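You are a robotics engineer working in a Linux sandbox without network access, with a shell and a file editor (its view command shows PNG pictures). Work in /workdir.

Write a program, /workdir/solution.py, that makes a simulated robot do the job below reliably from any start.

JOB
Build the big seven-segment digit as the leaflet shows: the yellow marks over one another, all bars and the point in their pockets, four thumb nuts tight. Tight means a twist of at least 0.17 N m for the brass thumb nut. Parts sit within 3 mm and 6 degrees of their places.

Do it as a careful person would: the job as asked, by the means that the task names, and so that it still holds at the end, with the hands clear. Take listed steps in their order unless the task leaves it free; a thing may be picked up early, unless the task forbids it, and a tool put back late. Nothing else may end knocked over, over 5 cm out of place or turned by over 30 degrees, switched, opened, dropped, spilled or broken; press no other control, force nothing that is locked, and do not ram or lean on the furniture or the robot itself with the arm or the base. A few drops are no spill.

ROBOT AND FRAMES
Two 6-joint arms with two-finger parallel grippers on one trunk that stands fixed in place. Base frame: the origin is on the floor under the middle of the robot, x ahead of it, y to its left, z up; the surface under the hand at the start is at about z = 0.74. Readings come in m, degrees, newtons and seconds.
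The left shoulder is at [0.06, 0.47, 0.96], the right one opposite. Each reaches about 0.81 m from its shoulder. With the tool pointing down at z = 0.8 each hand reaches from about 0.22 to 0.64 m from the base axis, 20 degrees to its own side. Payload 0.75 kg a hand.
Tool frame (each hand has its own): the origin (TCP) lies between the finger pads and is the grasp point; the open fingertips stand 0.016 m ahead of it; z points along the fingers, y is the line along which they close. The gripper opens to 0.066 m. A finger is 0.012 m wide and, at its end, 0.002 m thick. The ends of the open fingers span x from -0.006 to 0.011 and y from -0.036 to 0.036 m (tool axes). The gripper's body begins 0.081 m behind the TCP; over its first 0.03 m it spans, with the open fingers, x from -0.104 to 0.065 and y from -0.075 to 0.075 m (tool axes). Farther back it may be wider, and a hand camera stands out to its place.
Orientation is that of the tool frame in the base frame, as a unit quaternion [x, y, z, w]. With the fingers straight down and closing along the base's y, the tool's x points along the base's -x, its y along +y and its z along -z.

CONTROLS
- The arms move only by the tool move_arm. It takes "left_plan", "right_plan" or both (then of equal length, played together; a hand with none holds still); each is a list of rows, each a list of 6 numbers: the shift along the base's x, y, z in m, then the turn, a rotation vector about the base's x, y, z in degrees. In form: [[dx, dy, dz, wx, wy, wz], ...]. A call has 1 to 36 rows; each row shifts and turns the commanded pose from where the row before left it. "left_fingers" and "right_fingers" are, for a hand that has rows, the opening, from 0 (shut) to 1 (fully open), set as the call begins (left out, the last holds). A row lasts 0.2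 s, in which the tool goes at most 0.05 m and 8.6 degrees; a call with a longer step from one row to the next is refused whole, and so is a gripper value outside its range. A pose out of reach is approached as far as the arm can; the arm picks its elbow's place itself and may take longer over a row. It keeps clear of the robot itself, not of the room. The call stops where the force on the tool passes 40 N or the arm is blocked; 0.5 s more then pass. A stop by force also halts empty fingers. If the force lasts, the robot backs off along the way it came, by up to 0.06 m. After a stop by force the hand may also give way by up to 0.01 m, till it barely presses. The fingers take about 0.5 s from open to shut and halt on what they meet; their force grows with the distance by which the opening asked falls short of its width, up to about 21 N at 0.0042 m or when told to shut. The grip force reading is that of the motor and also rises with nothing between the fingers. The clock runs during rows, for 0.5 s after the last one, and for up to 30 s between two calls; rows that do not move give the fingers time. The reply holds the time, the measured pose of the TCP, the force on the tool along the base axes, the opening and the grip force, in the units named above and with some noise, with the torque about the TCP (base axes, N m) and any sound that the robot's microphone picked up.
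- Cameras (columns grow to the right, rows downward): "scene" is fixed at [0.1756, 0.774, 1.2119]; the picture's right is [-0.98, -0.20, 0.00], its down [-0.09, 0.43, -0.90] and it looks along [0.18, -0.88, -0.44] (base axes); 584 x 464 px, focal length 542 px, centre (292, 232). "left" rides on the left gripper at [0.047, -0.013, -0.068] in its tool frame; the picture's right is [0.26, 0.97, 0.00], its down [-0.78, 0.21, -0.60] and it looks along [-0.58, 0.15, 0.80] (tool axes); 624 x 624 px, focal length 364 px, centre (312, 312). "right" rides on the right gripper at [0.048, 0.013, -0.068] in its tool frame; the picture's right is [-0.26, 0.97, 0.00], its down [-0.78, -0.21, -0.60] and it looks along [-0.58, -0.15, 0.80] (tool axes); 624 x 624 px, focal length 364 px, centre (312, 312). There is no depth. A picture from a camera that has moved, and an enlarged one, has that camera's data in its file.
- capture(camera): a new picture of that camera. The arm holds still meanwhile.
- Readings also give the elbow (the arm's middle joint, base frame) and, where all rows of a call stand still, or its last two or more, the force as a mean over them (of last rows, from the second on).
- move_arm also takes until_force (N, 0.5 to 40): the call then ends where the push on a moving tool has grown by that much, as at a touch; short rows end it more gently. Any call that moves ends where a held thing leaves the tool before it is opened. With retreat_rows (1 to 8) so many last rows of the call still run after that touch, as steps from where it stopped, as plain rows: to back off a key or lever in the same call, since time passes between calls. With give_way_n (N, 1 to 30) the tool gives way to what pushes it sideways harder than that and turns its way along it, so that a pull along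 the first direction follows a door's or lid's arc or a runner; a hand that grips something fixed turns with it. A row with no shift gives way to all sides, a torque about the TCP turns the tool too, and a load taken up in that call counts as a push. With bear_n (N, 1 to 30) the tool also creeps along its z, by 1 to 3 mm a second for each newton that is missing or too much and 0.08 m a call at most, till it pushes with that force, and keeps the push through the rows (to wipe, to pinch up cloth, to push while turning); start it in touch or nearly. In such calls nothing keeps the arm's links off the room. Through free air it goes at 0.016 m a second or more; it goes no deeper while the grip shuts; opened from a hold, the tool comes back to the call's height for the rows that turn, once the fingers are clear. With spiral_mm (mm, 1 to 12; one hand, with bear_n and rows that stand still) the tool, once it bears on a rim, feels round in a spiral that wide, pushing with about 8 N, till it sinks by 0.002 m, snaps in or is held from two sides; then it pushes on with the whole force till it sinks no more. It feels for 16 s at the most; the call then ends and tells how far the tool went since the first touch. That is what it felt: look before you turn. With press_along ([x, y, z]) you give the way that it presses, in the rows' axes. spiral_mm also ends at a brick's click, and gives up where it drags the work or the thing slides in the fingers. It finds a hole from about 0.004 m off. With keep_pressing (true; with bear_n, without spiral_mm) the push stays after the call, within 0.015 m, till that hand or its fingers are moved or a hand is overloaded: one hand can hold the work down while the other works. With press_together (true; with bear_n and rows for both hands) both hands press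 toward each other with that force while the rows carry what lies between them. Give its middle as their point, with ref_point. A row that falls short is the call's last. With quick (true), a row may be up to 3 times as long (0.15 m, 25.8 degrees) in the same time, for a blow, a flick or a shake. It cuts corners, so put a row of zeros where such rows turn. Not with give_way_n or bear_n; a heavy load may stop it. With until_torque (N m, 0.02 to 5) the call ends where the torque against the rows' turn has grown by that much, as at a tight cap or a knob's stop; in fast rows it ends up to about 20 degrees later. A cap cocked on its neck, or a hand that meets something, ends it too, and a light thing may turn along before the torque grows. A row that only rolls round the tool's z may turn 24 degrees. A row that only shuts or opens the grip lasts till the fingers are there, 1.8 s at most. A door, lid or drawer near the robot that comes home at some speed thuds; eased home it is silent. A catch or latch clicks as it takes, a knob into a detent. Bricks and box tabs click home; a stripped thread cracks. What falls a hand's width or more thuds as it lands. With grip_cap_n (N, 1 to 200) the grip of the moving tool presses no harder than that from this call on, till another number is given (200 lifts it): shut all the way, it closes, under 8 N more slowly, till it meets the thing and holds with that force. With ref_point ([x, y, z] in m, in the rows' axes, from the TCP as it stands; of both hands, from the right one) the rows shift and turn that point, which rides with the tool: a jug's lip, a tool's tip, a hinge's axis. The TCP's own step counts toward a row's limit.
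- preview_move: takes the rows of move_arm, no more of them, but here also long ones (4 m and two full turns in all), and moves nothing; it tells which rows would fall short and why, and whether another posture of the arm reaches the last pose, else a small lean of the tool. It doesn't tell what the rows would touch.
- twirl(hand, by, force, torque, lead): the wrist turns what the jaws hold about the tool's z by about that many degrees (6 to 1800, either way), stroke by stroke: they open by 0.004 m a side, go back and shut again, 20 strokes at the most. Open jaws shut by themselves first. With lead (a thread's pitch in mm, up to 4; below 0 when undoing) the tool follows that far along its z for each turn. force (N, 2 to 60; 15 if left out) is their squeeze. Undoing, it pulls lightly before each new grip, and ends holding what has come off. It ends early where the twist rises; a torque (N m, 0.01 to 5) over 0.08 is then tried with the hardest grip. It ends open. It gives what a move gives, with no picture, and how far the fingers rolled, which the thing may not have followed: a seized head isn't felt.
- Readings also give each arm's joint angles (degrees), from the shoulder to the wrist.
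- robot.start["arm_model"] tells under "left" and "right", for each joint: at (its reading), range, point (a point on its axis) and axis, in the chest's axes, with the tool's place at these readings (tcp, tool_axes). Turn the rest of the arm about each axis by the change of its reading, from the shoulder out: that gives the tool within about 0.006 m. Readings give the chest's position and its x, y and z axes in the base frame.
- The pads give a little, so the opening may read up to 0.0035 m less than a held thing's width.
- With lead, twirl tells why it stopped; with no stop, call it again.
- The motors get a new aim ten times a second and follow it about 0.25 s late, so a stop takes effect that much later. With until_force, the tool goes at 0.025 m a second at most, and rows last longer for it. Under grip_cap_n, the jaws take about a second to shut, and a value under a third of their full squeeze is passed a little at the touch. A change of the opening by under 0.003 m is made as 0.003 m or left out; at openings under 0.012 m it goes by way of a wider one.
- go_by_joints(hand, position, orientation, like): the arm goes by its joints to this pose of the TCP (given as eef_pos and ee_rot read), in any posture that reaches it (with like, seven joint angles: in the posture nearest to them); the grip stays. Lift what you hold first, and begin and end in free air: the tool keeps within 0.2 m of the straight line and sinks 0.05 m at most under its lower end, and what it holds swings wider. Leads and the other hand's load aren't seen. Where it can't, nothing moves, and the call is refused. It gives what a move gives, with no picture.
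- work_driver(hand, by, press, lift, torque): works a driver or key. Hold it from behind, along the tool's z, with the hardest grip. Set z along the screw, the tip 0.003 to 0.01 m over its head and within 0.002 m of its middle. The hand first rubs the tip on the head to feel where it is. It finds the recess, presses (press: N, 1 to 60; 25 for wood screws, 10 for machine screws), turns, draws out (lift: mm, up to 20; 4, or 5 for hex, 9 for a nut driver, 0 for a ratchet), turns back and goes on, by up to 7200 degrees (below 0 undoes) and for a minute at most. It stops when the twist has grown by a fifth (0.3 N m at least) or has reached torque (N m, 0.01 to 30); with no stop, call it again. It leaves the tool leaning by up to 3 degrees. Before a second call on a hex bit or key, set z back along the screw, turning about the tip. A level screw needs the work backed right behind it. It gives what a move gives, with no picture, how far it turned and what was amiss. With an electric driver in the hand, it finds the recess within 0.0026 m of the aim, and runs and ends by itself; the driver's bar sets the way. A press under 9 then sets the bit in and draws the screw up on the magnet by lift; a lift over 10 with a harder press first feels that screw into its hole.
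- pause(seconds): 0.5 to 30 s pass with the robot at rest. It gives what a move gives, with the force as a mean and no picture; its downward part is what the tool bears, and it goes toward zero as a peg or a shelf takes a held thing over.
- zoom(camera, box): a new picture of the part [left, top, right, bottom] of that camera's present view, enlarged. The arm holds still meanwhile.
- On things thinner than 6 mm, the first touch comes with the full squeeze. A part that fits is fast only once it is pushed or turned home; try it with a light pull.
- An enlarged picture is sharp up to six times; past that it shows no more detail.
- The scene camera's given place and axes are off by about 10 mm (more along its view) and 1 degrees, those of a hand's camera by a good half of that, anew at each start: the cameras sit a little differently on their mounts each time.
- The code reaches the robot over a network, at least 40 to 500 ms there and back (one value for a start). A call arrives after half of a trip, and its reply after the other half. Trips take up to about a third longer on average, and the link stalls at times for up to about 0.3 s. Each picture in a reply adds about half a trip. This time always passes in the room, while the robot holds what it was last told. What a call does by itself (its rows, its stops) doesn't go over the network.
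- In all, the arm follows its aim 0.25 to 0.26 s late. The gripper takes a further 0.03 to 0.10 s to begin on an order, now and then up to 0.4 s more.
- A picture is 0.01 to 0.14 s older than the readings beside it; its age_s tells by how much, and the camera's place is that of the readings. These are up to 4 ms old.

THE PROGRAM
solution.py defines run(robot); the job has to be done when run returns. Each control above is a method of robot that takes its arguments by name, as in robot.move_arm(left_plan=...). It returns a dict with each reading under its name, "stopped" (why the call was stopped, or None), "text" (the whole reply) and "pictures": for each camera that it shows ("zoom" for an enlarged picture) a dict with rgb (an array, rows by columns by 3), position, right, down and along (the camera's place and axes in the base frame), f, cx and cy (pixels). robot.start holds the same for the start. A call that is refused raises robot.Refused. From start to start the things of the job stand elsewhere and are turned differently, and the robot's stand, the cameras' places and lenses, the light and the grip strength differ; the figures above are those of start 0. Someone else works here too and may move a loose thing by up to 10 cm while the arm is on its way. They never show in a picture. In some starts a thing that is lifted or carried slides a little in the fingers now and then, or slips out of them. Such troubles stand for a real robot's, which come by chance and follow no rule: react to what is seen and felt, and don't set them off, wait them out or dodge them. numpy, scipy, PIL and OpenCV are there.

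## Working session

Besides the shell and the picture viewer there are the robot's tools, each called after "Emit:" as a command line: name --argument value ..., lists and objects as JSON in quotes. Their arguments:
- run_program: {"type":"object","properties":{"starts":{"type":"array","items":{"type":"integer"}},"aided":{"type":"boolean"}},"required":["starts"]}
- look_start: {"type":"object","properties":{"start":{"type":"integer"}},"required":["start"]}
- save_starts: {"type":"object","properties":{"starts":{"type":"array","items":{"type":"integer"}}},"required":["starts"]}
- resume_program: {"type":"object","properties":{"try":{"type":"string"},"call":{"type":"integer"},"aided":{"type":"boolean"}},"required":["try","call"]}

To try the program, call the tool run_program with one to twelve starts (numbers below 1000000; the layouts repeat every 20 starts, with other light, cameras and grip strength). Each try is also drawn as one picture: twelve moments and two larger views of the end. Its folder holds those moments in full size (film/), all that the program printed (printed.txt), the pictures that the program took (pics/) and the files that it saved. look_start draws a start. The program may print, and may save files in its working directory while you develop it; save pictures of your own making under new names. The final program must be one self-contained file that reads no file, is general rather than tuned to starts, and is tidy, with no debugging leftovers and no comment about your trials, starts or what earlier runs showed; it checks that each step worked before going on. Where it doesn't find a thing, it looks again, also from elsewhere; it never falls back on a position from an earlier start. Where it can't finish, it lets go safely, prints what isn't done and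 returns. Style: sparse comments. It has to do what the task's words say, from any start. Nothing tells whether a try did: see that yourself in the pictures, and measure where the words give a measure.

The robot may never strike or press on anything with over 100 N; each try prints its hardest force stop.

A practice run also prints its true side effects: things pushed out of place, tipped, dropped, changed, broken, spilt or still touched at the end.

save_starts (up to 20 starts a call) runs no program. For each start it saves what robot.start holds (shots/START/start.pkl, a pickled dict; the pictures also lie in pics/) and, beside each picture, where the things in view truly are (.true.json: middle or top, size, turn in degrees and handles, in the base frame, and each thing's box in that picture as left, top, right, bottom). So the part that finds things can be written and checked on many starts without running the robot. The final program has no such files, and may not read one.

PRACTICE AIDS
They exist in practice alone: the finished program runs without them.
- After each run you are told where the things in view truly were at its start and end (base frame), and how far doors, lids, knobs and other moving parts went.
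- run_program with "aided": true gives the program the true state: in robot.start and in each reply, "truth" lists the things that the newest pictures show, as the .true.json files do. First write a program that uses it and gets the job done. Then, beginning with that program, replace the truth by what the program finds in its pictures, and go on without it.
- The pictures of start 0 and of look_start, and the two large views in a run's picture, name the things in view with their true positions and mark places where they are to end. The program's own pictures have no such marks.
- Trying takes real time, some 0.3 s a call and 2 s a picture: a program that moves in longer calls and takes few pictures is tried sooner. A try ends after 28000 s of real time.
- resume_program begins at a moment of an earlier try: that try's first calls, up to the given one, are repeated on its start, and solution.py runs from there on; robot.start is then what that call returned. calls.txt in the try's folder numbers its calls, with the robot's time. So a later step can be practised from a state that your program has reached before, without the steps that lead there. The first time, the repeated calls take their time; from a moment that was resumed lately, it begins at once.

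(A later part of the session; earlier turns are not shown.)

```bash
cd /workdir/src; cat a_base.py b_arm.py c_shapes.py d_outline.py e_world.py
```

```text
"""Builds the big seven-segment digit with two soft arms, guided by the hand cameras."""
import contextlib
import functools
import itertools
import math

import cv2
import numpy as np
from scipy.spatial import ConvexHull
from scipy.spatial.transform import Rotation

MM = 0.001
EX, EY, EZ = np.eye(3)


def unit(v):
    v = np.asarray(v, float)
    return v / np.maximum(np.linalg.norm(v, axis=-1, keepdims=True), 1e-12)


def norm(v):
    return float(np.linalg.norm(v))


def rot(vector):
    return cv2.Rodrigues(np.asarray(vector, float))[0]


def turn(axis, degrees):
    return rot(unit(axis) * np.radians(degrees))


def spin(axis, radians):
    """Rotations about the x, y or z axis (0, 1, 2) for a whole array of angles."""
    first, second = (axis + 1) % 3, (axis + 2) % 3
    result = np.zeros(np.shape(radians) + (3, 3))
    result[..., axis, axis] = 1
    result[..., first, first] = result[..., second, second] = np.cos(radians)
    result[..., second, first], result[..., first, second] = np.sin(radians), -np.sin(radians)
    return result


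def rotvec(matrix):
    return Rotation.from_matrix(matrix[:3, :3]).as_rotvec()


def frame(position=(0, 0, 0), rotation=None):
    pose = np.eye(4)
    pose[:3, 3] = position
    if rotation is not None:
        pose[:3, :3] = rotation
    return pose


def inv(pose):
    return frame(-pose[:3, :3].T @ pose[:3, 3], pose[:3, :3].T)


def apply(pose, points):
    return np.asarray(points, float) @ pose[:3, :3].T + pose[:3, 3]


def moved(poses, shift):
    return frame(shift) @ poses


def nudged(pose, step):
    """The pose shifted by step[:3] and turned about its own origin by step[3:], in the outer axes."""
    return frame(pose[:3, 3] + step[:3], rot(step[3:]) @ pose[:3, :3])


def gap(goal, pose):
    return np.r_[goal[:3, 3] - pose[:3, 3], rotvec(goal[:3, :3] @ pose[:3, :3].T)]


def angle(a, b):
    return float(np.degrees(np.arccos(np.clip(unit(a) @ unit(b), -1, 1))))


def yaw_of(pose):
    return float(np.degrees(np.arctan2(pose[1, 0], pose[0, 0])))


def wrap(degrees, period=360):
    return (degrees + period / 2) % period - period / 2


def tilt_of(pose):
    return angle(pose[:3, 2], EZ)


def aligning(a, b):
    """The smallest rotation that takes direction a to direction b."""
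    axis = np.cross(a, b)
    return turn(axis, angle(a, b)) if norm(axis) > 1e-9 else np.eye(3)


def E6(e): return str((e * np.repeat([1e3, 57.3], 3)).round(1).tolist()).replace(', ', ' ')  #dbg
class Trouble(Exception):
    """A step did not work out; the work is looked at again before going on."""


DOWN = np.diag([-1.0, 1.0, -1.0])
LINKS = np.array([[0, 0, 0], [0.05955, 0, 0.3], [0, 0, 0.3], [0, 0, 0], [0, 0, 0], [0, 0, 0.1998]])
LOWEST = np.radians([-170, -100, 26, -170, 15, -170])
HIGHEST = np.radians([170, 66, 170, 170, 122, 170])
PLAY = np.radians([0.27, 0.64, 0.36, 0, 0, 0.42])
FLICK = np.radians([0, 0, 0, 0, 0, 1.3])
SOFTNESS = np.radians([0, 0.15, 0.135, 0.7, 0.35, 0])
WEIGHTS = np.array([7.8, 8.8, 7.8])
FULL_OPENING = 0.066


def pointing(yaw, pitch=0.0, roll=0.0):
    """A tool orientation; a positive pitch leans the fingertips toward the camera's side."""
    return turn(EZ, yaw) @ DOWN @ turn(EY, pitch) @ turn(EX, roll)


def read_pose(reply, side):
    return frame(reply[side + '_eef_pos'], Rotation.from_quat(reply[side + '_ee_rot']).as_matrix())


def camera_pose(picture):
    left, _, right = np.linalg.svd(np.array([picture['right'], picture['down'], picture['along']]).T)
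    return frame(picture['position'], left @ right)


def steps(start, end, pace=1.0):
    """Joint positions on the way to the end, close enough to be rows."""
    swing = np.abs(end - start)
    count = math.ceil(max(swing.sum() / 0.14, swing[:3].sum() / 0.06, 1e-6) / pace)
    return list(np.linspace(start, end, count + 1)[1:])


class Arm:
    """One arm. Poses are true ones: the joints' readings plus their calibrated offsets."""

    def __init__(self, robot, side):
        self.robot, self.side = robot, side
        self.sign = 1 if side == 'left' else -1
        self.shoulder = np.array(robot.start['chest position']).round(3) + [0.06, 0.47 * self.sign, 0]
        self.axes = np.array([-self.sign * EZ, EY, EY, -self.sign * EZ, EY, -self.sign * EZ])
        self.offset, self.shift, self.bias = np.zeros(6), np.zeros(3), np.zeros(6)
        self.synced, self.shut = False, False
        self.take(robot.start)
        self.command = self.q - self.sag(self.q)
        self.aim = self.forward(self.command)
        self.nominal_mount = inv(self.forward(self.q)) @ camera_pose(robot.start['pictures'][side])
        self.mount = self.nominal_mount

    def chain(self, q):
        point, rotation, points, axes = self.shoulder, np.eye(3), [], []
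        for axis, link, amount in zip(self.axes, LINKS, q):
            points.append(point)
            axes.append(rotation @ axis)
            rotation = rotation @ rot(axis * amount)
            point = point + rotation @ link
        return frame(point, rotation), np.array(points), np.array(axes)

    def forward(self, q):
        return self.chain(q)[0]

    def jacobian(self, q, at=np.zeros(3)):
        pose, points, axes = self.chain(q)
        return np.c_[np.cross(axes, apply(pose, at) - points), axes].T

    def solve(self, poses):
        """The joint readings that put the tool at each pose; not numbers where it is out of reach."""
        x, y, z = np.moveaxis(poses[..., :3, 3] - LINKS[5, 2] * poses[..., :3, 2] - self.shoulder - self.shift, -1, 0)
        upper, fore, skew = norm(LINKS[1]), LINKS[2, 2], math.atan2(LINKS[1, 0], LINKS[1, 2])
        cosine = np.clip((x * x + y * y + z * z - upper ** 2 - fore ** 2) / (2 * upper * fore), -1, 1)
        bend, heading = np.arccos(cosine), np.arctan2(y, x)
        lean = np.arctan2(np.hypot(x, y), z) - np.arctan2(fore * np.sin(bend), upper + fore * cosine)
        wrist = np.swapaxes(spin(2, heading) @ spin(1, lean + bend), -1, -2) @ poses[..., :3, :3]
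        q = np.stack([-self.sign * heading, lean - skew, bend + skew,
                      -self.sign * np.arctan2(wrist[..., 1, 2], wrist[..., 0, 2]),
                      np.arccos(np.clip(wrist[..., 2, 2], -1, 1)),
                      -self.sign * np.arctan2(wrist[..., 2, 1], -wrist[..., 2, 0])], -1) - self.offset
        return np.where(((q > LOWEST) & (q < HIGHEST)).all(-1, keepdims=True), q, np.nan)

    def pose_at(self, q):
        return moved(self.forward(q + self.offset), self.shift)

    @property
    def pose(self):
        return self.pose_at(self.q)

    def refined(self, q, measured, spread):
        """The joints near q that best explain a measured tool pose."""
        weights = np.r_[np.full(3, 1e4), np.full(3, 1 / spread)]
        system = np.r_[self.jacobian(q) * weights[:, None], np.eye(6) * 2e3]
        wanted = np.r_[gap(measured, self.forward(q)) * weights, np.zeros(6)]
        return q + np.linalg.lstsq(system, wanted, rcond=None)[0]

    def take(self, reply):
        rounded = np.radians(np.delete(reply[self.side + '_joint angles'], 2))
        self.q = self.refined(rounded, read_pose(reply, self.side), 7e-4)
        self.width = reply[self.side + '_gripper_width']
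        self.squeeze = reply[self.side + '_grasp_force']
        self.force = np.array(reply[self.side + '_force'])
        self.torque = np.array(reply[self.side + '_torque'])

    def sag(self, q):
        """How far each joint hangs from its command."""
        pose, points, axes = self.chain(q)
        centres = [(points[1] + points[2]) / 2, (points[2] + points[4]) / 2, apply(pose, -0.11 * EZ)]
        torques = [sum(weight * np.cross(EZ, centre - points[joint]) @ axes[joint]
                       for weight, centre, last in zip(WEIGHTS, centres, (1, 3, 5)) if joint <= last) for joint in range(6)]
        return SOFTNESS * torques + self.bias

    def synchronise(self):
        """Sets the commanded pose outright, so that it is known exactly."""
        pose = self.forward(self.command)
        try:
            self.take(self.robot.go_by_joints(
                hand=self.side, position=pose[:3, 3].tolist(), orientation=Rotation.from_matrix(pose[:3, :3]).as_quat().tolist(),
                like=np.insert(np.degrees(self.command), 2, 0).tolist()))
            self.aim, self.synced = pose, True
        except self.robot.Refused:
            pass

    def row_to(self, pose):
        """The next row, in the robot's own resolution, so that rounding does not add up."""
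        step = gap(pose, self.aim)
        row = np.r_[step[:3].round(4), np.degrees(step[3:]).round(2)]
        self.aim = nudged(self.aim, np.r_[row[:3], np.radians(row[3:])])
        return row

    def send(self, commands, **options):
        """Plays joint commands as rows."""
        if not np.isfinite(commands).all():
            raise Trouble('the ' + self.side + ' arm cannot reach that far')
        for first in range(0, len(commands), 36):
            plan = np.array([self.row_to(self.forward(q)) for q in commands[first:first + 36]])
            try:
                reply = self.robot.move_arm(**{self.side + '_plan': plan.tolist()}, **options)
                self.take(reply)
                self.command, stopped = commands[first + len(plan) - 1], reply['stopped']
            except self.robot.Refused as refusal:
                stopped = refusal
            note(side=self.side, q=self.q, c=self.command, sag=self.sag(self.q))  #dbg
            if stopped or np.abs(self.q - self.command).max() > np.radians(9):
                self.command, self.synced = self.q - self.sag(self.q), False
                self.aim = self.forward(self.command)
                raise Trouble(f'the {self.side} arm stopped ({stopped or "it fell short"})')

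    def resting_command(self):
        return np.where(PLAY > 0, self.q - self.sag(self.q), self.command)

    def grip_option(self, opening):
        self.shut = opening == 0
        return {self.side + '_fingers': float(min(opening / FULL_OPENING, 1))}

    def through(self, waypoints, pace=1.0, play=(PLAY, PLAY), opening=None):
        """Goes through these joint positions, with the sag and the joints' play (backward, forward) taken up."""
        commands = [self.command] + [self.resting_command()] * 3 * (opening is not None)
        for before, q in zip([self.q, *waypoints], waypoints):
            way = np.clip((q - before) / np.radians(0.1), -1, 1)
            commands += steps(commands[-1], q - self.sag(q) + way * np.where(way < 0, *play), pace)
        self.send(commands[1:] + commands[-1:], **({} if opening is None else self.grip_option(opening)))

    def nudge(self, error, at, levers, push=0.0, care=1.0, touching=False):
        """One step that takes the tool's point `at` through this error.

        Joints that stick land only roughly, so they are held in the middle of their play unless they are needed.
        Small turns are only followed along with a larger one, hence the flick of the last joint.
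        """
        weights = np.r_[1, 1, 0.6, levers]
        jacobian = self.jacobian(self.q + self.offset, at) * weights[:, None]
        scatter = (care * np.radians([0.1, 0.05, 0.13, 0, 0, 0]) * np.linalg.norm(jacobian, axis=0)) ** 2
        best = None
        for turning, shoulder, elbow in itertools.product((0, 1), repeat=3):
            free = np.array([turning, shoulder or push > 0, elbow, 1, 1, 1])
            change = np.linalg.lstsq(np.r_[jacobian * free, np.eye(6) * 0.01], np.r_[error * weights, np.zeros(6)], rcond=None)[0]
            cost = norm(jacobian @ change - error * weights) ** 2 + scatter @ free
            if best is None or cost < best[0]:
                best = cost, change, np.r_[(np.sign(change) * free)[:5], 1]
        _, change, way = best
        if push > 0:
            change[1], way[1] = max(change[1], 0) + push / np.hypot(*(self.pose[:2, 3] - self.shoulder[:2])), 1
        command = self.q + change - self.sag(self.q) + PLAY * way
        self.send(steps(self.command, command - FLICK) + [command])
        if not touching:
            self.bias[3:5] += 0.25 * (self.q - self.command - self.sag(self.q))[3:5]

    def fingers(self, opening):
        """Sets the opening with the arm at rest, and waits till the fingers are there or grip."""
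        rest = self.resting_command()
        for _ in range(4):
            self.send([rest] * 2, **self.grip_option(opening))
            if abs(self.width - min(opening, FULL_OPENING)) < 0.004 or (self.shut and self.squeeze > 12):
                return


GOLD, RED, GREEN, PALE, DARK, ANY = range(6)


def box(x0, x1, y0, y1):
    return np.array([(x0, y0), (x1, y0), (x1, y1), (x0, y1)], float)


def oblong(x, y, length, width):
    return box(x - length / 2, x + length / 2, y - width / 2, y + width / 2)


def circle(x, y, radius, sides=32):
    turns = (np.arange(sides) + 0.5) * 2 * np.pi / sides
    return np.c_[x + radius * np.cos(turns), y + radius * np.sin(turns)]


def raised(outline, z):
    return np.c_[outline, np.full(len(outline), z)] * MM


def hull_planes(points):
    planes = ConvexHull(points).equations
    return planes[np.unique(planes.round(6), axis=0, return_index=True)[1]]


def moved_planes(pose, planes):
    normals = planes[:, :3] @ pose[:3, :3].T
    return np.c_[normals, planes[:, 3] - normals @ pose[:3, 3]]


class Shape:
    """A thing's model, given in millimetres: edges to look for, and convex solids that take up room."""

    def __init__(self, name, paint, step):
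        self.name, self.paint, self.step = name, paint, step * MM
        self.solids, self.hulls, self.rows = [], [], []

    def edge(self, start, end, faces, inward, paint, kind):
        count = max(1, round(norm(end - start) / self.step))
        for share in (np.arange(count) + 0.5) / count:
            self.rows.append(np.r_[start + (end - start) * share, unit(end - start), *faces, inward, paint, kind])

    def sides(self, outline, z):
        ring = raised(outline, z)
        return [(a, b, unit(np.cross(b - a, EZ))) for a, b in zip(ring, np.roll(ring, -1, 0))]

    def solid(self, points):
        self.hulls.append(points)
        self.solids.append(hull_planes(points))

    def prism(self, outline, low, high, paint=None, rims=(True, True), creases=False):
        """An upright block. Its edges count on the thing's outline, and the top rim everywhere."""
        paint = self.paint if paint is None else paint
        self.solid(np.r_[raised(outline, low), raised(outline, high)])
        for z, face, wanted in zip((low, high), (-EZ, EZ), rims):
            for a, b, out in self.sides(outline, z) if wanted else ():
                self.edge(a, b, (face, out), -face - out, paint, creases)
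        sides = self.sides(outline, low)
        for (a, _, out), (_, _, before) in zip(sides, sides[-1:] + sides):
            self.edge(a, a + EZ * (high - low) * MM, (before, out), -before - out, paint, 0)

    def patch(self, outline, z, paint, face=EZ):
        """A painted area on a face, or with paint ANY the rim of a hole."""
        for a, b, out in self.sides(outline, z):
            self.edge(a, b, (face, face), -out, paint, 2)

    def finish(self, face=()):
        table = np.array(self.rows)
        self.points, self.tangents, self.face_a, self.face_b, self.inward = np.split(table[:, :15], 5, axis=1)
        self.paints, self.kinds = table[:, 15:].T.astype(int)
        self.corners = np.concatenate(self.hulls)
        self.mark = self.points[self.paints == GOLD].mean(0) if GOLD in self.paints else None
        self.middle = (self.corners.min(0) + self.corners.max(0)) / 2
        self.height = self.corners[:, 2].max()
        self.radius = np.linalg.norm(self.corners - self.middle, axis=1).max()
        cloud = np.concatenate([self.points, *face])
        self.cloud = cloud[np.unique((cloud / self.step / 1.3).round(), axis=0, return_index=True)[1]]
        self.top = self.hulls[0][:, 2].max()
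        return self


STUDS = np.array([(x, y, 0) for x in (92, -92) for y in (48, -48)]) * MM
CROSS_BARS = [(56, 0), (0, 0), (-56, 0)]
UPRIGHT_BARS = [(28, 28), (28, -28), (-28, 28), (-28, -28)]
POINT_PLACE = (-56, -48)
CHIP_X = -34


def plate_face(z, windows=False):
    grid = np.array(list(itertools.product(range(-100, 101, 8), range(-56, 57, 8))))
    return [raised(grid[~(windows & (np.abs(np.abs(grid) - (28, 0)) < 18).all(1))], z)]


def segments(length, width):
    return ([oblong(x, y, width, length) for x, y in CROSS_BARS]
            + [oblong(x, y, length, width) for x, y in UPRIGHT_BARS])


def base_shape():
    shape = Shape('base', PALE, 4)
    shape.prism(oblong(0, 0, 215.2, 123), 2, 11.4, creases=True)
    shape.patch(box(-107, -87.9, -35.1, 35.1), 12.5, GOLD)
    for x, y, _ in STUDS / MM:
        shape.prism(circle(x, y, 2.9, 16), 12, 68, ANY, rims=(False, False))
    return shape.finish(plate_face(12))


def board_shape():
    shape = Shape('lamp board', GREEN, 4)
    shape.prism(oblong(0, 0, 211.8, 123.8), 1, 2.4)
    shape.prism(oblong(CHIP_X, 0, 14, 26), 2.4, 15, DARK)
    shape.patch(box(-103.2, -90.8, -30.2, 30.2), 2.8, GOLD)
    for outline in segments(38.5, 7.1):
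        shape.patch(outline, 2.8, ANY)
    for x, y, _ in STUDS / MM:
        shape.patch(circle(x, y, 3.6, 8), 2.4, ANY)
    return shape.finish(plate_face(2.4))


def reflector_shape():
    shape = Shape('reflector', DARK, 4)
    shape.prism(oblong(0, 0, 211.8, 123.9), 0.5, 10)
    shape.patch(box(-103.2, -90.8, -30.2, 30.2), 10.4, GOLD)
    for outline in segments(38.7, 12.7) + [oblong(x, 0, 34, 34) for x in (-28, 28)]:
        shape.patch(outline, 10, ANY)
    shape.patch(circle(*POINT_PLACE, 5.4, 12), 10, ANY)
    for x, y, _ in STUDS / MM:
        shape.prism(circle(x, y, 9, 16), 10, 20.1, rims=(False, True))
        shape.patch(circle(x, y, 3.5, 8), 20.1, ANY)
    return shape.finish(plate_face(10, windows=True))


def spacer_shape():
    shape = Shape('spacer', PALE, 1.5)
    shape.prism(circle(0, 0, 7.5), 0, 20, creases=True)
    shape.patch(circle(0, 0, 3.35, 20), 20, ANY)
    shape.patch(circle(0, 0, 3.35, 20), 0, ANY, -EZ)
    return shape.finish()


def nut_shape():
    shape = Shape('nut', GOLD, 1.5)
    shape.prism(circle(0, 0, 12.5, 12), 5, 15, creases=True)
    shape.prism(circle(0, 0, 6.5, 20), 0, 5, rims=(True, False))
    shape.patch(circle(0, 0, 3.3, 28), 15, ANY)
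    shape.patch(circle(0, 0, 3.3, 28), 0, ANY, -EZ)
    return shape.finish()


def bar_shape():
    shape = Shape('bar', RED, 2)
    head = np.array([(-26, 0), (-19, -7), (19, -7), (26, 0), (19, 7), (-19, 7)]) * (0.993, 0.98)
    shape.prism(head, 10, 21.8, creases=True)
    shape.prism(oblong(0, 0, 38, 12), 1, 10, rims=(True, False), creases=True)
    return shape.finish()


def point_shape():
    shape = Shape('point', RED, 1.5)
    shape.prism(circle(0, 0, 7), 10, 21.8, creases=True)
    shape.prism(circle(0, 0, 5), 1, 10, rims=(True, False), creases=True)
    return shape.finish()


BASE, BOARD, REFLECTOR = base_shape(), board_shape(), reflector_shape()
SPACER, NUT, BAR, POINT = spacer_shape(), nut_shape(), bar_shape(), point_shape()
PLATES = (BASE, BOARD, REFLECTOR)


def block(x0, x1, y0, y1, z0, z1):
    return np.r_[raised(box(x0, x1, y0, y1), z0), raised(box(x0, x1, y0, y1), z1)]


BLADE = [(-3.5, 0, 16), (7.5, 0, 16), (-3.5, 2, 16), (7.5, 2, 16), (19, 5, -36), (19, 24, -36),
         (-27, 6, -48), (-27, 27, -48), (-27, 7, -60), (-27, 28, -60), (19, 7, -60), (19, 28, -60)]
KNUCKLE = [(x, y, z) for x, z in ((17, -33), (28, -43), (28, -54), (20, -81), (-20, -81), (-20, -33)) for y in (6, 28)]
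HOUSING = [block(-22, 22, -75, 75, -107, -81), block(22, 65, -30, 30, -97, -70),
           block(-104, 30, -25, 25, -142, -98), block(-40, 40, -45, 45, -240, -107)]
FINGERTIP = np.array([2, 0, 16]) * MM


def finger_hulls(opening):
    return [(np.array(part) * MM + EY * opening / 2) * (1, side, 1) for part in (BLADE, KNUCKLE) for side in (1, -1)]


@functools.lru_cache(None)
def finger_solids(opening):
    return [hull_planes(hull) for hull in finger_hulls(opening)]


class Outline:
    """The room that a hand and its load take up, in the tool's frame, with a margin around each piece."""

    def __init__(self, opening, load=()):
        hulls = [*finger_hulls(opening), *HOUSING, *load]
        margins = np.array([0, 0, 3, 3] + [5] * len(HOUSING) + [0] * len(load)) * MM
        solids = [hull_planes(hull) - (0, 0, 0, margin) for hull, margin in zip(hulls, margins)]
        self.planes, self.firsts = np.concatenate(solids), np.cumsum([0] + [len(solid) for solid in solids[:-1]])
        self.corners, self.margins = np.concatenate(hulls), np.repeat(margins, [len(hull) for hull in hulls])

    def distance(self, points):
        return np.maximum.reduceat(points @ self.planes[:, :3].T + self.planes[:, 3], self.firsts, axis=1).min()


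TABLE, TRAY = 0.740, 0.749
TRAY_HALF = np.array([135, 380]) * MM
TRAY_RIM = np.array([a + (b - a) * share for a, b in itertools.pairwise(raised(box(-135, 135, -380, 380), 0)[[0, 1, 2, 3, 0]])
                     for share in np.linspace(0, 1, 120)])
RAILS = raised(np.array([(x, y) for x in (-74, -67, 67, 74) for y in range(110, 201, 5)]), 8)
DECK_X, DECK_Z = 0.192, 0.834
DECK_EDGE = np.linspace((DECK_X, -0.6, DECK_Z), (DECK_X, 0.6, DECK_Z), 120)
PLATE_HALF = np.array([107, 62]) * MM


class Thing:
    def __init__(self, shape, pose):
        self.shape, self.pose, self.seat = shape, pose, None
        self.turned, self.tight = 0, False

    @property
    def middle(self):
        return apply(self.pose, self.shape.middle)

    @property
    def solids(self):
        return [moved_planes(self.pose, planes) for planes in self.shape.solids]


class World:
    """Where the things lie, as last seen. A thing with a seat is built in, and moves with the base."""

    def __init__(self):
        self.things, self.failures = [], []

    def all(self, *shapes):
        return [thing for thing in self.things if thing.shape in shapes]

    def loose(self, *shapes):
        return [thing for thing in self.all(*shapes) if thing.seat is None]

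    @property
    def base(self):
        return self.all(BASE)[0].pose

    @property
    def topmost(self):
        """The last plate that was built in."""
        return max((plate for plate in self.all(*PLATES) if plate.seat is not None), key=lambda plate: plate.seat[2, 3])

    def forget(self, *things):
        self.things = [thing for thing in self.things if thing not in things]

    def failures_near(self, point, radius):
        return sum(norm((spot - point)[:2]) < radius for spot in self.failures)

    def put_base(self, pose):
        for thing in self.things:
            if thing.seat is not None:
                thing.pose = pose @ thing.seat

    def floor(self, points, plates=True):
        """The height of the table, tray or plate under these points."""
        local = apply(inv(self.base), points)
        level = np.where((np.abs(local[..., :2]) < TRAY_HALF).all(-1), TRAY, TABLE)
        for plate in self.all(*PLATES) if plates else ():
            local = apply(inv(plate.pose), points)
            top = points[..., 2] - (local[..., 2] - plate.shape.top) / max(plate.pose[2, 2], 0.5)
            level = np.where((np.abs(local[..., :2]) < PLATE_HALF).all(-1), np.maximum(level, top), level)
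        return level

    def solids(self, *but):
        return [solid for thing in self.things if thing not in but for solid in thing.solids]

    def cloud(self, *but):
        return np.concatenate([apply(thing.pose, thing.shape.cloud) for thing in self.things if thing not in but])

    def gauge(self, outline, *but):
        """A function that tells how much room a hand has at a pose: to things, table, leaflet and the robot's deck."""
        cloud, to_base = np.r_[apply(self.base, np.r_[TRAY_RIM, RAILS]), DECK_EDGE, self.cloud(*but)], inv(self.base)

        def room(pose):
            corners = apply(pose, outline.corners)
            x, y, z = apply(to_base, corners).T
            leaflet = np.max([0.137 + 0.37 * z - 0.93 * x, np.abs(y - 0.09) - 0.26, z - 0.28], axis=0)
            neighbours = np.maximum(0.49 - y, z - 0.07)
            deck = np.maximum(corners[:, 0] - DECK_X, corners[:, 2] - DECK_Z) - 0.005
            free = np.min([leaflet, neighbours, deck, corners[:, 2] - self.floor(corners, False)], axis=0) - outline.margins
            near = cloud[((cloud > corners.min(0) - 0.03) & (cloud < corners.max(0) + 0.03)).all(1)]
            return min(free.min(), outline.distance(apply(inv(pose), near)) if len(near) else 0.03)
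        return room
```

```bash
cd /workdir/src; cat f_vision.py g_plates.py h_parts.py
```

```text
def ramp(value, start, end):
    return np.clip((value - start) / (end - start), 0, 1)


def tint(rgb):
    """How much red there is over green, and how much green over blue."""
    logs = np.log(rgb + np.float32(8))
    return logs[..., 0] - logs[..., 1], logs[..., 1] - logs[..., 2]


def likeness(rgb, paint):
    """How much colours look like a paint rather than like the wooden tray, from 0 to 1."""
    (warm, dry), light = tint(rgb), rgb.mean(-1)
    if paint == GOLD:
        golden = np.maximum(ramp(dry - 1.6 * warm, 0.17, 0.37), ramp(dry, 0.68, 0.92))
        glare = ramp(rgb[..., :2].min(-1), 240, 250)
        return np.maximum(glare, golden * ramp(warm, -0.2, -0.05) * ramp(warm - 0.25 * dry, 0.5, 0.35))
    if paint == RED:
        return ramp(warm - 0.55 * dry, 0.08, 0.35)
    if paint == GREEN:
        return ramp(warm, 0, -0.2)
    if paint == PALE:
        return ramp(np.hypot(1.5 * (warm - 0.03), dry - 0.06), 0.36, 0.2) * ramp(light, 55, 85)
    if paint == DARK:
        return ramp(np.hypot(warm, dry - 0.05), 0.45, 0.25) * ramp(light, 130, 90)
    return np.ones_like(light)


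def hidden(eye, points, solids, margin=0.0):
    """Which points lie behind any of these convex solids, seen from the eye."""
    result = np.zeros(len(points), bool)
    rays = points - eye
    reach = 1 - 0.6 * MM / np.linalg.norm(rays, axis=1)
    for planes in solids:
        slope = rays @ planes[:, :3].T
        share = (margin - planes[:, :3] @ eye - planes[:, 3]) / np.where(slope == 0, 1e-12, slope)
        enter = np.where(slope < 0, share, 0).max(1)
        leave = np.where(slope >= 0, share, 1).min(1)
        result |= (enter < leave) & (enter < reach)
    return result


class Picture:
    """A hand camera's picture with the camera's true pose and whatever stands in front of the scene."""

    def __init__(self, data, gains, pose, blockers):
        self.rgb = np.where(data['rgb'] > 250, 255, np.clip((data['rgb'] + 8.0) * gains - 8, 0, 255)).astype(np.float32)
        self.size = np.array(self.rgb.shape[1::-1])
        self.focal, self.centre = data['f'], np.array([data['cx'], data['cy']]) - 0.5
        self.pose, self.blockers = pose, list(blockers)

    @property
    def eye(self):
        return self.pose[:3, 3]

    def local(self, points):
        return (points - self.eye) @ self.pose[:3, :3]

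    def project(self, points):
        local = self.local(points)
        return local[..., :2] / np.maximum(local[..., 2:], 1e-3) * self.focal + self.centre

    def rays(self, pixels):
        flat = (np.asarray(pixels, float) - self.centre) / self.focal
        return np.concatenate([flat, np.ones_like(flat[..., :1])], -1) @ self.pose[:3, :3].T

    def on_level(self, pixels, z):
        """Where the rays through these pixels meet the level z."""
        rays = self.rays(pixels)
        return self.eye + rays * (z - self.eye[2]) / np.minimum(rays[..., 2:], -1e-3)

    def shows(self, points, also=(), margin=0.7 * MM):
        pixels = self.project(points)
        inside = (pixels > 3).all(1) & (pixels < self.size - 4).all(1)
        inside[inside] = ~hidden(self.eye, points[inside], [*self.blockers, *also], margin)
        return inside

    def sample(self, pixels):
        pixels = pixels.astype(np.float32)
        return cv2.remap(self.rgb, pixels[..., 0], pixels[..., 1], cv2.INTER_LINEAR, borderMode=cv2.BORDER_REPLICATE)

    def colours_at(self, points):
        points = points[self.shows(points)]
        return self.sample(self.project(points)[None])[0] if len(points) else np.zeros((0, 3))

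    def finger_colour(self):
        grid = np.mgrid[:self.size[0]:6, :self.size[1]:6].reshape(2, -1).T
        x, y = grid[hidden(self.eye, self.eye + 0.2 * self.rays(grid), self.blockers, -2 * MM)].T
        colours = self.rgb[y, x]
        return colours[colours.mean(1) <= np.percentile(colours.mean(1), 70)].mean(0)


def visible_edges(shape, pose, picture, others=()):
    """The model's edge points that the picture can show, and which of them lie on an outline."""
    eye = apply(inv(pose), picture.eye)
    toward = unit(eye - shape.points)
    a, b = (shape.face_a * toward).sum(1), (shape.face_b * toward).sum(1)
    outline = (a * b < 0) | (shape.kinds == 2)
    chosen = np.flatnonzero(np.where(shape.kinds == 0, outline, np.maximum(a, b) > 0.1))
    chosen = chosen[picture.shows(apply(pose, shape.points[chosen]), others)]
    chosen = chosen[~hidden(eye, shape.points[chosen], shape.solids, -0.15 * MM)]
    return chosen, outline[chosen]


def find_edges(shape, pose, picture, chosen, outline, reach):
    """Looks across each edge for its image: the offsets in pixels, their quality and how the pose moves them."""
    points = apply(pose, shape.points[chosen])
    pixels, local = picture.project(points), picture.local(points)
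    along = unit(picture.project(points + 1e-4 * shape.tangents[chosen] @ pose[:3, :3].T) - pixels)
    across = np.c_[along[:, 1], -along[:, 0]]
    inward = picture.project(points + 1e-4 * shape.inward[chosen] @ pose[:3, :3].T) - pixels
    across *= np.where((inward * across).sum(1) > 0, -1, 1)[:, None]
    scale = picture.focal / local[:, 2]
    width = max(reach * np.median(scale), 1.2)
    stride = max(0.5, width / 8)
    offsets = np.arange(-round(2.5 * width / stride) - 7, round(2.5 * width / stride) + 8) * stride
    line = pixels[:, None] + across[:, None] * offsets[:, None]
    colours = sum(picture.sample(line + along[:, None] * shift) for shift in (-1.5, 0, 1.5)) / 3
    colours = cv2.GaussianBlur(colours, (7, 1), 1.2)
    slope = np.linalg.norm(np.gradient(colours, axis=1), axis=2)
    inner, outer = np.roll(colours, 4, 1), np.roll(colours, -4, 1)
    quality = ramp(np.linalg.norm(inner - outer, axis=2) / (colours.mean(2) + 40), 0.04, 0.25)
    for paint in set(shape.paints[chosen]) - {ANY}:
        rows = shape.paints[chosen] == paint
        within, without = likeness(inner[rows], paint), likeness(outer[rows], paint)
        match = np.where(outline[rows, None], within * (1 - 0.7 * without), np.maximum(within, without))
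        quality[rows] *= 0.08 + 0.92 * ramp(match, 0.05, 0.7)
    quality *= (slope > np.roll(slope, 1, 1)) & (slope >= np.roll(slope, -1, 1))
    quality[:, :4] = quality[:, -4:] = 0
    rows, best = np.arange(len(chosen)), (quality * np.exp(-0.5 * (offsets / width) ** 2)).argmax(1).clip(1, None)
    before, peak, after = (slope[rows, best + k] for k in (-1, 0, 1))
    found = offsets[best] + stride * np.clip((before - after) / np.minimum(2 * (before + after) - 4 * peak, -1e-6), -1, 1)
    push = np.c_[across, -(across * local[:, :2]).sum(1) / local[:, 2]] * scale[:, None] @ picture.pose[:3, :3].T
    noise = np.hypot(0.3, 0.1 * MM * scale)
    jacobian = np.c_[push, np.cross(points - pose[:3, 3], push)]
    return np.c_[found / noise, quality[rows, best], np.maximum(0.35 * width / noise, 1.5), jacobian / noise[:, None]]


class Fit:
    """A model's pose as fitted to pictures; support is the share of its edges that were found there."""

    def __init__(self, shape, pictures, guess, spread, reaches, others=(), axes=np.eye(3), start=None):
        self.shape, self.pose = shape, guess if start is None else start
        self.support, self.matches, self.knowledge = 0.0, 0.0, np.zeros((6, 6))
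        scaled = np.kron(np.eye(2), axes.T) / (np.array(spread) * np.repeat([MM, np.pi / 180], 3))[:, None]
        prior = scaled.T @ scaled
        for reach in reaches:
            seen = [(picture, *visible_edges(shape, self.pose, picture, others)) for picture in pictures]
            found = [find_edges(shape, self.pose, *view, reach * MM) for view in seen if len(view[1]) > 3]
            if not found:
                self.support, self.matches = 0.0, 0.0
                break
            table = np.concatenate(found)
            (offset, quality, tolerance), jacobian = table[:, :3].T, table[:, 3:]
            step, pull = np.zeros(6), prior @ gap(guess, self.pose)
            for _ in range(6):
                weight = quality / (1 + ((offset - jacobian @ step) / tolerance) ** 2)
                weight *= min(1, 25 * len(found) / (weight.sum() + 1e-9)) / (tolerance / 1.5)
                self.knowledge = jacobian.T @ (jacobian * weight[:, None])
                step = np.linalg.solve(self.knowledge + prior, jacobian.T @ (weight * offset) + pull)
            self.pose = nudged(self.pose, step)
            self.matches = (np.sqrt(quality) * (np.abs(offset - jacobian @ step) < 3)).sum()
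            self.support = self.matches / len(table)
        self.doubt = np.sqrt(np.diag(np.linalg.inv(self.knowledge + prior)))


COARSE, FINE = (9, 6, 3, 1.5, 0.7, 0.4), (2.5, 1.2, 0.6, 0.3)


def blobs(picture, paint, least=12):
    """Outlines of the patches of this paint."""
    mask = (likeness(cv2.blur(picture.rgb, (3, 3)), paint) > 0.5).astype(np.uint8)
    mask = cv2.morphologyEx(mask, cv2.MORPH_OPEN, np.ones((3, 3), np.uint8))
    outlines = cv2.findContours(mask, cv2.RETR_EXTERNAL, cv2.CHAIN_APPROX_NONE)[0]
    return [outline[:, 0] for outline in outlines if cv2.contourArea(outline) >= least]


def extent(points):
    """Middle, length, width and heading of the smallest level rectangle around these points."""
    middle, (length, width), heading = cv2.minAreaRect((points[:, :2] / MM).astype(np.float32))
    if length < width:
        length, width, heading = width, length, heading + 90
    return np.r_[np.array(middle) * MM, points[0, 2]], length, width, heading


def plates_in(picture, shapes, levels=(-0.012, 0.012, 0.036, 0.06)):
    """Fits of the plates whose yellow marks show in the picture."""
    face = np.array([(x, y, 0.0) for x in (-78, -70, 70, 85) for y in (-25, 0, 25)]) * MM
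    found = {}
    for outline, level in itertools.product(blobs(picture, GOLD, 150), levels):
        middle, length, width, heading = extent(picture.on_level(outline, TRAY + level))
        if not (45 < length < 95 and 7 < width < 0.55 * length):
            continue
        for shape, side in itertools.product(shapes, (90, -90)):
            rotation = turn(EZ, heading + side)
            guess = frame(middle - rotation @ shape.mark, rotation)
            colours = picture.colours_at(apply(guess, face + EZ * shape.mark[2]))
            if len(colours) < 4 or likeness(colours, shape.paint).mean() < 0.6:
                continue
            fit = Fit(shape, [picture], guess, (20, 20, 20, 6, 6, 6), COARSE)
            if fit.support > 0.6 and fit.matches > max(90, found[shape].matches if shape in found else 0):
                found[shape] = fit
    return found


def cross_matrix(v):
    return np.cross(np.eye(3), v)


class Sighting:
    """A plate's pose relative to a hand camera, at known joint readings."""

    def __init__(self, picture, fit):
        self.q, self.shape, self.seen = picture.q, fit.shape, inv(picture.pose) @ fit.pose
        carried = np.block([[np.eye(3), -cross_matrix(fit.pose[:3, 3] - picture.eye)], [np.zeros((3, 3)), np.eye(3)]])
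        wobble = carried @ np.diag(np.repeat([0.35 * MM, np.radians(0.08)], 3) ** 2) @ carried.T
        self.weights = np.linalg.cholesky(np.linalg.inv(np.linalg.inv(fit.knowledge + np.eye(6) * 100) + wobble)).T


def calibrate(arm, sightings, plates, fixed_base, trusted):
    """Finds the arm's joint offsets and camera mount, and the plates' poses; returns each sighting's misfit."""
    shapes = [shape for shape in plates if any(sighting.shape is shape for sighting in sightings)]
    level = {shape: frame(plates[shape][:3, 3] * (1, 1, 0) + EZ * TRAY, turn(EZ, yaw_of(plates[shape]))) for shape in shapes}
    degree = np.pi / 180
    spread = [np.full(6, 2 * degree), np.repeat([5 * MM, 0.7 * degree], 3), np.array([25 if fixed_base else 0.1] * 2 + [25]) * MM]
    for shape in shapes:
        loose = 1e-4 if fixed_base else 1
        tilt = 0.001 if angle(plates[shape][:3, 2], plates[BASE][:3, 2]) < 1.5 and trusted else 1
        spread.append([loose, loose, 1e-5, 1e-4, 1e-4, loose] if shape is BASE else [1, 1, 1, tilt, tilt, 1])
    spread = np.concatenate(spread)

    def adopt(x):
        x = x * spread
        arm.offset, arm.mount, arm.shift = x[:6], nudged(arm.nominal_mount, x[6:12]), x[12:15]
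        plates.update({shape: nudged(level[shape], step) for shape, step in zip(shapes, x[15:].reshape(-1, 6))})
        return np.array([s.weights @ gap(arm.pose_at(s.q) @ arm.mount @ s.seen, plates[s.shape]) for s in sightings])

    x, trust = np.zeros(len(spread)), np.ones((len(sightings), 1))
    for tolerance in (300, 30, 10, 5, 4, 4):
        misfit = adopt(x)
        slopes = np.array([((adopt(x + step) - misfit) * trust).ravel() * 1e4 for step in np.eye(len(x)) * 1e-4])
        x = x - np.linalg.solve(slopes @ slopes.T + np.eye(len(x)), slopes @ (misfit * trust).ravel() + x)
        trust = (1 + (adopt(x) ** 2).sum(1, keepdims=True) / tolerance ** 2) ** -0.5
    return np.linalg.norm(adopt(x), axis=1)


def postures(shape):
    """Orientations in which a small part may be found."""
    def around(tilt, axis, span, step):
        return [turn(EZ, yaw) @ turn(axis, tilt) for yaw in range(0, span, step)]
    if shape is SPACER:
        return [np.eye(3)] + around(90, EY, 180, 15) + around(50, EY, 360, 30)
    if shape is NUT:
        return [rotation for tilt in (0, 180) for rotation in around(tilt, EY, 30, 10)] + [
            rotation for tilt in (27, 42, 56, 88) for rotation in around(tilt, EY, 360, 24)]
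    if shape is POINT:
        return [np.eye(3), turn(EY, 180)] + around(85, EY, 360, 20)
    return around(0, EX, 180, 8) + around(180, EX, 180, 12) + around(88, EX, 360, 12) + around(45, EX, 360, 12)


def resting(shape, rotation, middle, floor):
    """The pose with the shape's middle over this place and its lowest corner on the floor."""
    lowest = ((shape.corners - shape.middle) @ rotation[2]).min()
    return frame(np.r_[middle[:2], floor - lowest] - rotation @ shape.middle, rotation)


def standing_out(light, length):
    """How much brighter each pixel is than the brightest streak of this length that runs through it."""
    size, background = int(length) | 1, np.zeros_like(light)
    for heading in np.arange(12) * np.pi / 12:
        end = np.array([np.cos(heading), np.sin(heading)]) * (size // 2)
        streak = cv2.line(np.zeros((size, size), np.uint8), *[(size // 2 + side * end).round().astype(int) for side in (1, -1)], 1)
        background = np.maximum(background, cv2.morphologyEx(light, cv2.MORPH_OPEN, streak))
    return np.log((light + 8) / (background + 8))


class PaintMap:
    """A picture's likeness to one paint, at a coarse scale, for matching silhouettes."""
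    BORDER = 120

    def __init__(self, picture, paint):
        distance = norm(picture.on_level(picture.size * (0.5, 0.4), TRAY) - picture.eye)
        self.picture, self.zoom = picture, min(1.0, 1500 * min(distance, 0.4) / picture.focal)
        small = cv2.resize(picture.rgb, None, fx=self.zoom, fy=self.zoom, interpolation=cv2.INTER_AREA)
        small, metre = cv2.GaussianBlur(small, (3, 3), 0.6), picture.focal * self.zoom / min(distance, 0.4)
        alike = likeness(small, paint)
        if paint == PALE:
            _, labels, sizes, _ = cv2.connectedComponentsWithStats((alike > 0.5).astype(np.uint8))
            large = cv2.dilate(((sizes[:, 2:4].max(1) > 0.06 * metre)[labels] & (labels > 0)).astype(np.uint8), None)
            alike = np.where(large, alike * ramp(standing_out(small.mean(2), 0.036 * metre), 0.04, 0.14), alike)
        self.map = np.pad(alike, self.BORDER).astype(np.float32)
        for outline in cv2.findContours((self.map > 0.5).astype(np.uint8), cv2.RETR_LIST, cv2.CHAIN_APPROX_NONE)[0]:
            if 0 < cv2.contourArea(outline, True) < (0.011 * metre) ** 2:
                cv2.fillPoly(self.map, [outline], 1)

    def pixels(self, points):
        return (self.picture.project(points) + 0.5) * self.zoom - 0.5 + self.BORDER

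    def source(self, pixels):
        return (np.asarray(pixels) - self.BORDER + 0.5) / self.zoom - 0.5

    def outlines(self, hulls, pose):
        return [cv2.convexHull(self.pixels(apply(pose, hull)).clip(-9e3, 9e3).astype(np.float32))[:, 0] for hull in hulls]

    def match(self, shape, pose, slack=0):
        """How well the silhouette covers paint and only paint, and the pose moved to where it does so best."""
        outlines = self.outlines(shape.hulls, pose)
        low = np.concatenate(outlines).min(0).astype(int) - 4
        mask = np.zeros(np.minimum(np.concatenate(outlines).max(0).astype(int) + 6 - low, 200)[::-1], np.uint8)
        for outline in outlines:
            cv2.fillConvexPoly(mask, ((outline - low) * 8).astype(np.int32), 1, shift=3)
        (left, top), (height, width) = low - slack, np.array(mask.shape) + 2 * slack
        window = self.map[max(top, 0):top + height, max(left, 0):left + width]
        if window.shape != (height, width):
            return 0.0, pose
        rim = cv2.dilate(mask, np.ones((7, 7), np.uint8)) - cv2.dilate(mask, np.ones((3, 3), np.uint8))
        template = (mask / max(mask.sum(), 1) - 0.8 * rim / max(rim.sum(), 1)).astype(np.float32)
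        _, score, _, where = cv2.minMaxLoc(cv2.matchTemplate(window, template, cv2.TM_CCORR))
        middle = apply(pose, shape.middle)
        return score, moved(pose, self.picture.on_level(self.source(self.pixels(middle) + where - slack), middle[2]) - middle)

    def erase(self, hulls, pose):
        if self.picture.local(apply(pose, np.concatenate(hulls)))[:, 2].min() > 0.01:
            for outline in self.outlines(hulls, pose):
                cv2.fillConvexPoly(self.map, outline.round().astype(np.int32), 0)
                cv2.polylines(self.map, [outline.round().astype(np.int32)], True, 0, 4)


def fit_resting(world, shape, pictures, guess, leeway, others=()):
    """Fits a part that lies on something: its lowest corner stays at the height that it has in the guess."""
    floor, flat = apply(guess, shape.corners)[:, 2].min(), abs(guess[2, 2]) > 0.995
    fit, tilt = None, 0.3 if flat else 10
    for reaches in ((leeway, leeway * 0.6, 0.8), (0.8, 0.4, 0.25)):
        fit = Fit(shape, pictures, guess, (6, 6, 0.5, tilt, tilt, 12), reaches, others, start=fit and fit.pose)
        guess = resting(shape, (guess if flat else fit.pose)[:3, :3], apply(fit.pose, shape.middle), floor)
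    if shape in (SPACER, POINT):
        x, y, _ = fit.pose[:3, 2]
        heading = yaw_of(guess) if flat else math.degrees(math.atan2(y, x))
        fit.pose[:3, :3] = guess[:3, :3] if flat else turn(EZ, heading) @ turn(EY, tilt_of(fit.pose))
    corners = apply(fit.pose, shape.corners)
    inset = apply(fit.pose, shape.middle + 0.75 * (shape.corners - shape.middle))
    fit.afloat = abs((corners[:, 2] - world.floor(inset)).min())
    return fit


def identify(world, paints, shapes, pixel):
    """The best fit of any of these shapes, in any posture, around a pixel."""
    picture, best = paints.picture, None
    spot = picture.on_level(pixel, TRAY + 0.012)
    spot = picture.on_level(pixel, world.floor(spot) + 0.012)
    for floor in set(world.floor(spot + raised(circle(0, 0, 16, 6), 0)).round(3)):
        guesses = []
        for shape in shapes:
            for rotation in postures(shape):
                guess = resting(shape, rotation, spot, floor)
                middle = apply(guess, shape.middle)
                guess = moved(guess, picture.on_level(pixel, middle[2]) - middle)
                guesses.append((*paints.match(shape, guess, 24 if shape is BAR else 10), shape))
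        guesses = sorted((entry for entry in guesses if entry[0] > 0.3), key=lambda entry: -entry[0])
        upright = [entry for entry in guesses if entry[1][2, 2] > 0.99][:3]
        if SPACER in shapes:
            upright.append((0, frame(picture.on_level(pixel, floor + SPACER.height) - EZ * SPACER.height), SPACER))
        for _, guess, shape in upright + [entry for entry in guesses[:8] if entry[1][2, 2] < 0.99]:
            fit = fit_resting(world, shape, [picture], guess, 2.5)
            fit.cover = paints.match(shape, fit.pose)[0]
            fit.merit = fit.support + 0.6 * fit.cover + 0.04 * (guess[2, 2] > 0.99) - 0.15 * ramp(fit.afloat, 0.003, 0.008)
            if best is None or fit.merit > best.merit:
                best = fit
    return best


def parts_in(world, picture, shapes):
    """Fits of the loose small parts of these shapes, all of one paint, that the picture shows whole."""
    paints, found = PaintMap(picture, shapes[0].paint), []
    for thing in world.things:
        if thing.seat is not None and thing.shape in shapes:
            paints.erase(thing.shape.hulls, thing.pose)
        elif thing.shape in PLATES and BAR not in shapes:
            paints.erase([thing.shape.points[thing.shape.paints == GOLD]], thing.pose)
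            if SPACER in shapes and thing.shape is not REFLECTOR:
                paints.erase(thing.shape.hulls[1:], thing.pose)
    tried = np.zeros(paints.map.shape, np.uint8)
    for _ in range(60):
        solid = cv2.morphologyEx((paints.map > 0.5).astype(np.uint8), cv2.MORPH_CLOSE, np.ones((3, 3), np.uint8))
        solid = cv2.morphologyEx(solid, cv2.MORPH_OPEN, np.ones((5, 5), np.uint8))
        _, thickness, _, pixel = cv2.minMaxLoc(cv2.distanceTransform(solid, cv2.DIST_L2, 3) * (tried == 0))
        if thickness < 2:
            break
        labels = cv2.connectedComponents(solid)[1]
        blob = labels == labels[pixel[::-1]]
        spot = picture.on_level(paints.source(pixel), TRAY + 0.012)
        pixel_size = picture.local(spot)[2] / picture.focal / paints.zoom
        x, y, _ = apply(inv(world.base), spot)
        sprawls = np.ptp(np.argwhere(blob), axis=0).max() * pixel_size > (0.16 if BAR in shapes else 0.07)
        if sprawls or not (-0.24 < x < (0.16 if -0.15 < y < 0.33 else 0.24) and -0.47 < y < 0.5):
            tried[blob] = 1
            continue
        cv2.circle(tried, pixel, int(np.clip(0.011 / pixel_size, 3, 60)), 1, -1)
        fit = identify(world, paints, shapes, paints.source(pixel)) if thickness * pixel_size > 0.003 else None
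        if fit and fit.support > 0.55 and fit.cover > (0.3 if fit.shape is SPACER and fit.support > 0.65 else 0.5) and fit.matches > 25:
            paints.erase(fit.shape.hulls, fit.pose)
            if in_view(picture, fit, 1.5 if fit.shape is POINT else 1.05):
                found.append(fit)
    return found


def in_view(picture, thing, swell, others=()):
    """Whether the picture shows the whole of a thing's place, swollen by this factor."""
    shape = thing.shape
    return picture.shows(apply(thing.pose, shape.middle + swell * (shape.cloud[::5] - shape.middle)), others).all()
```

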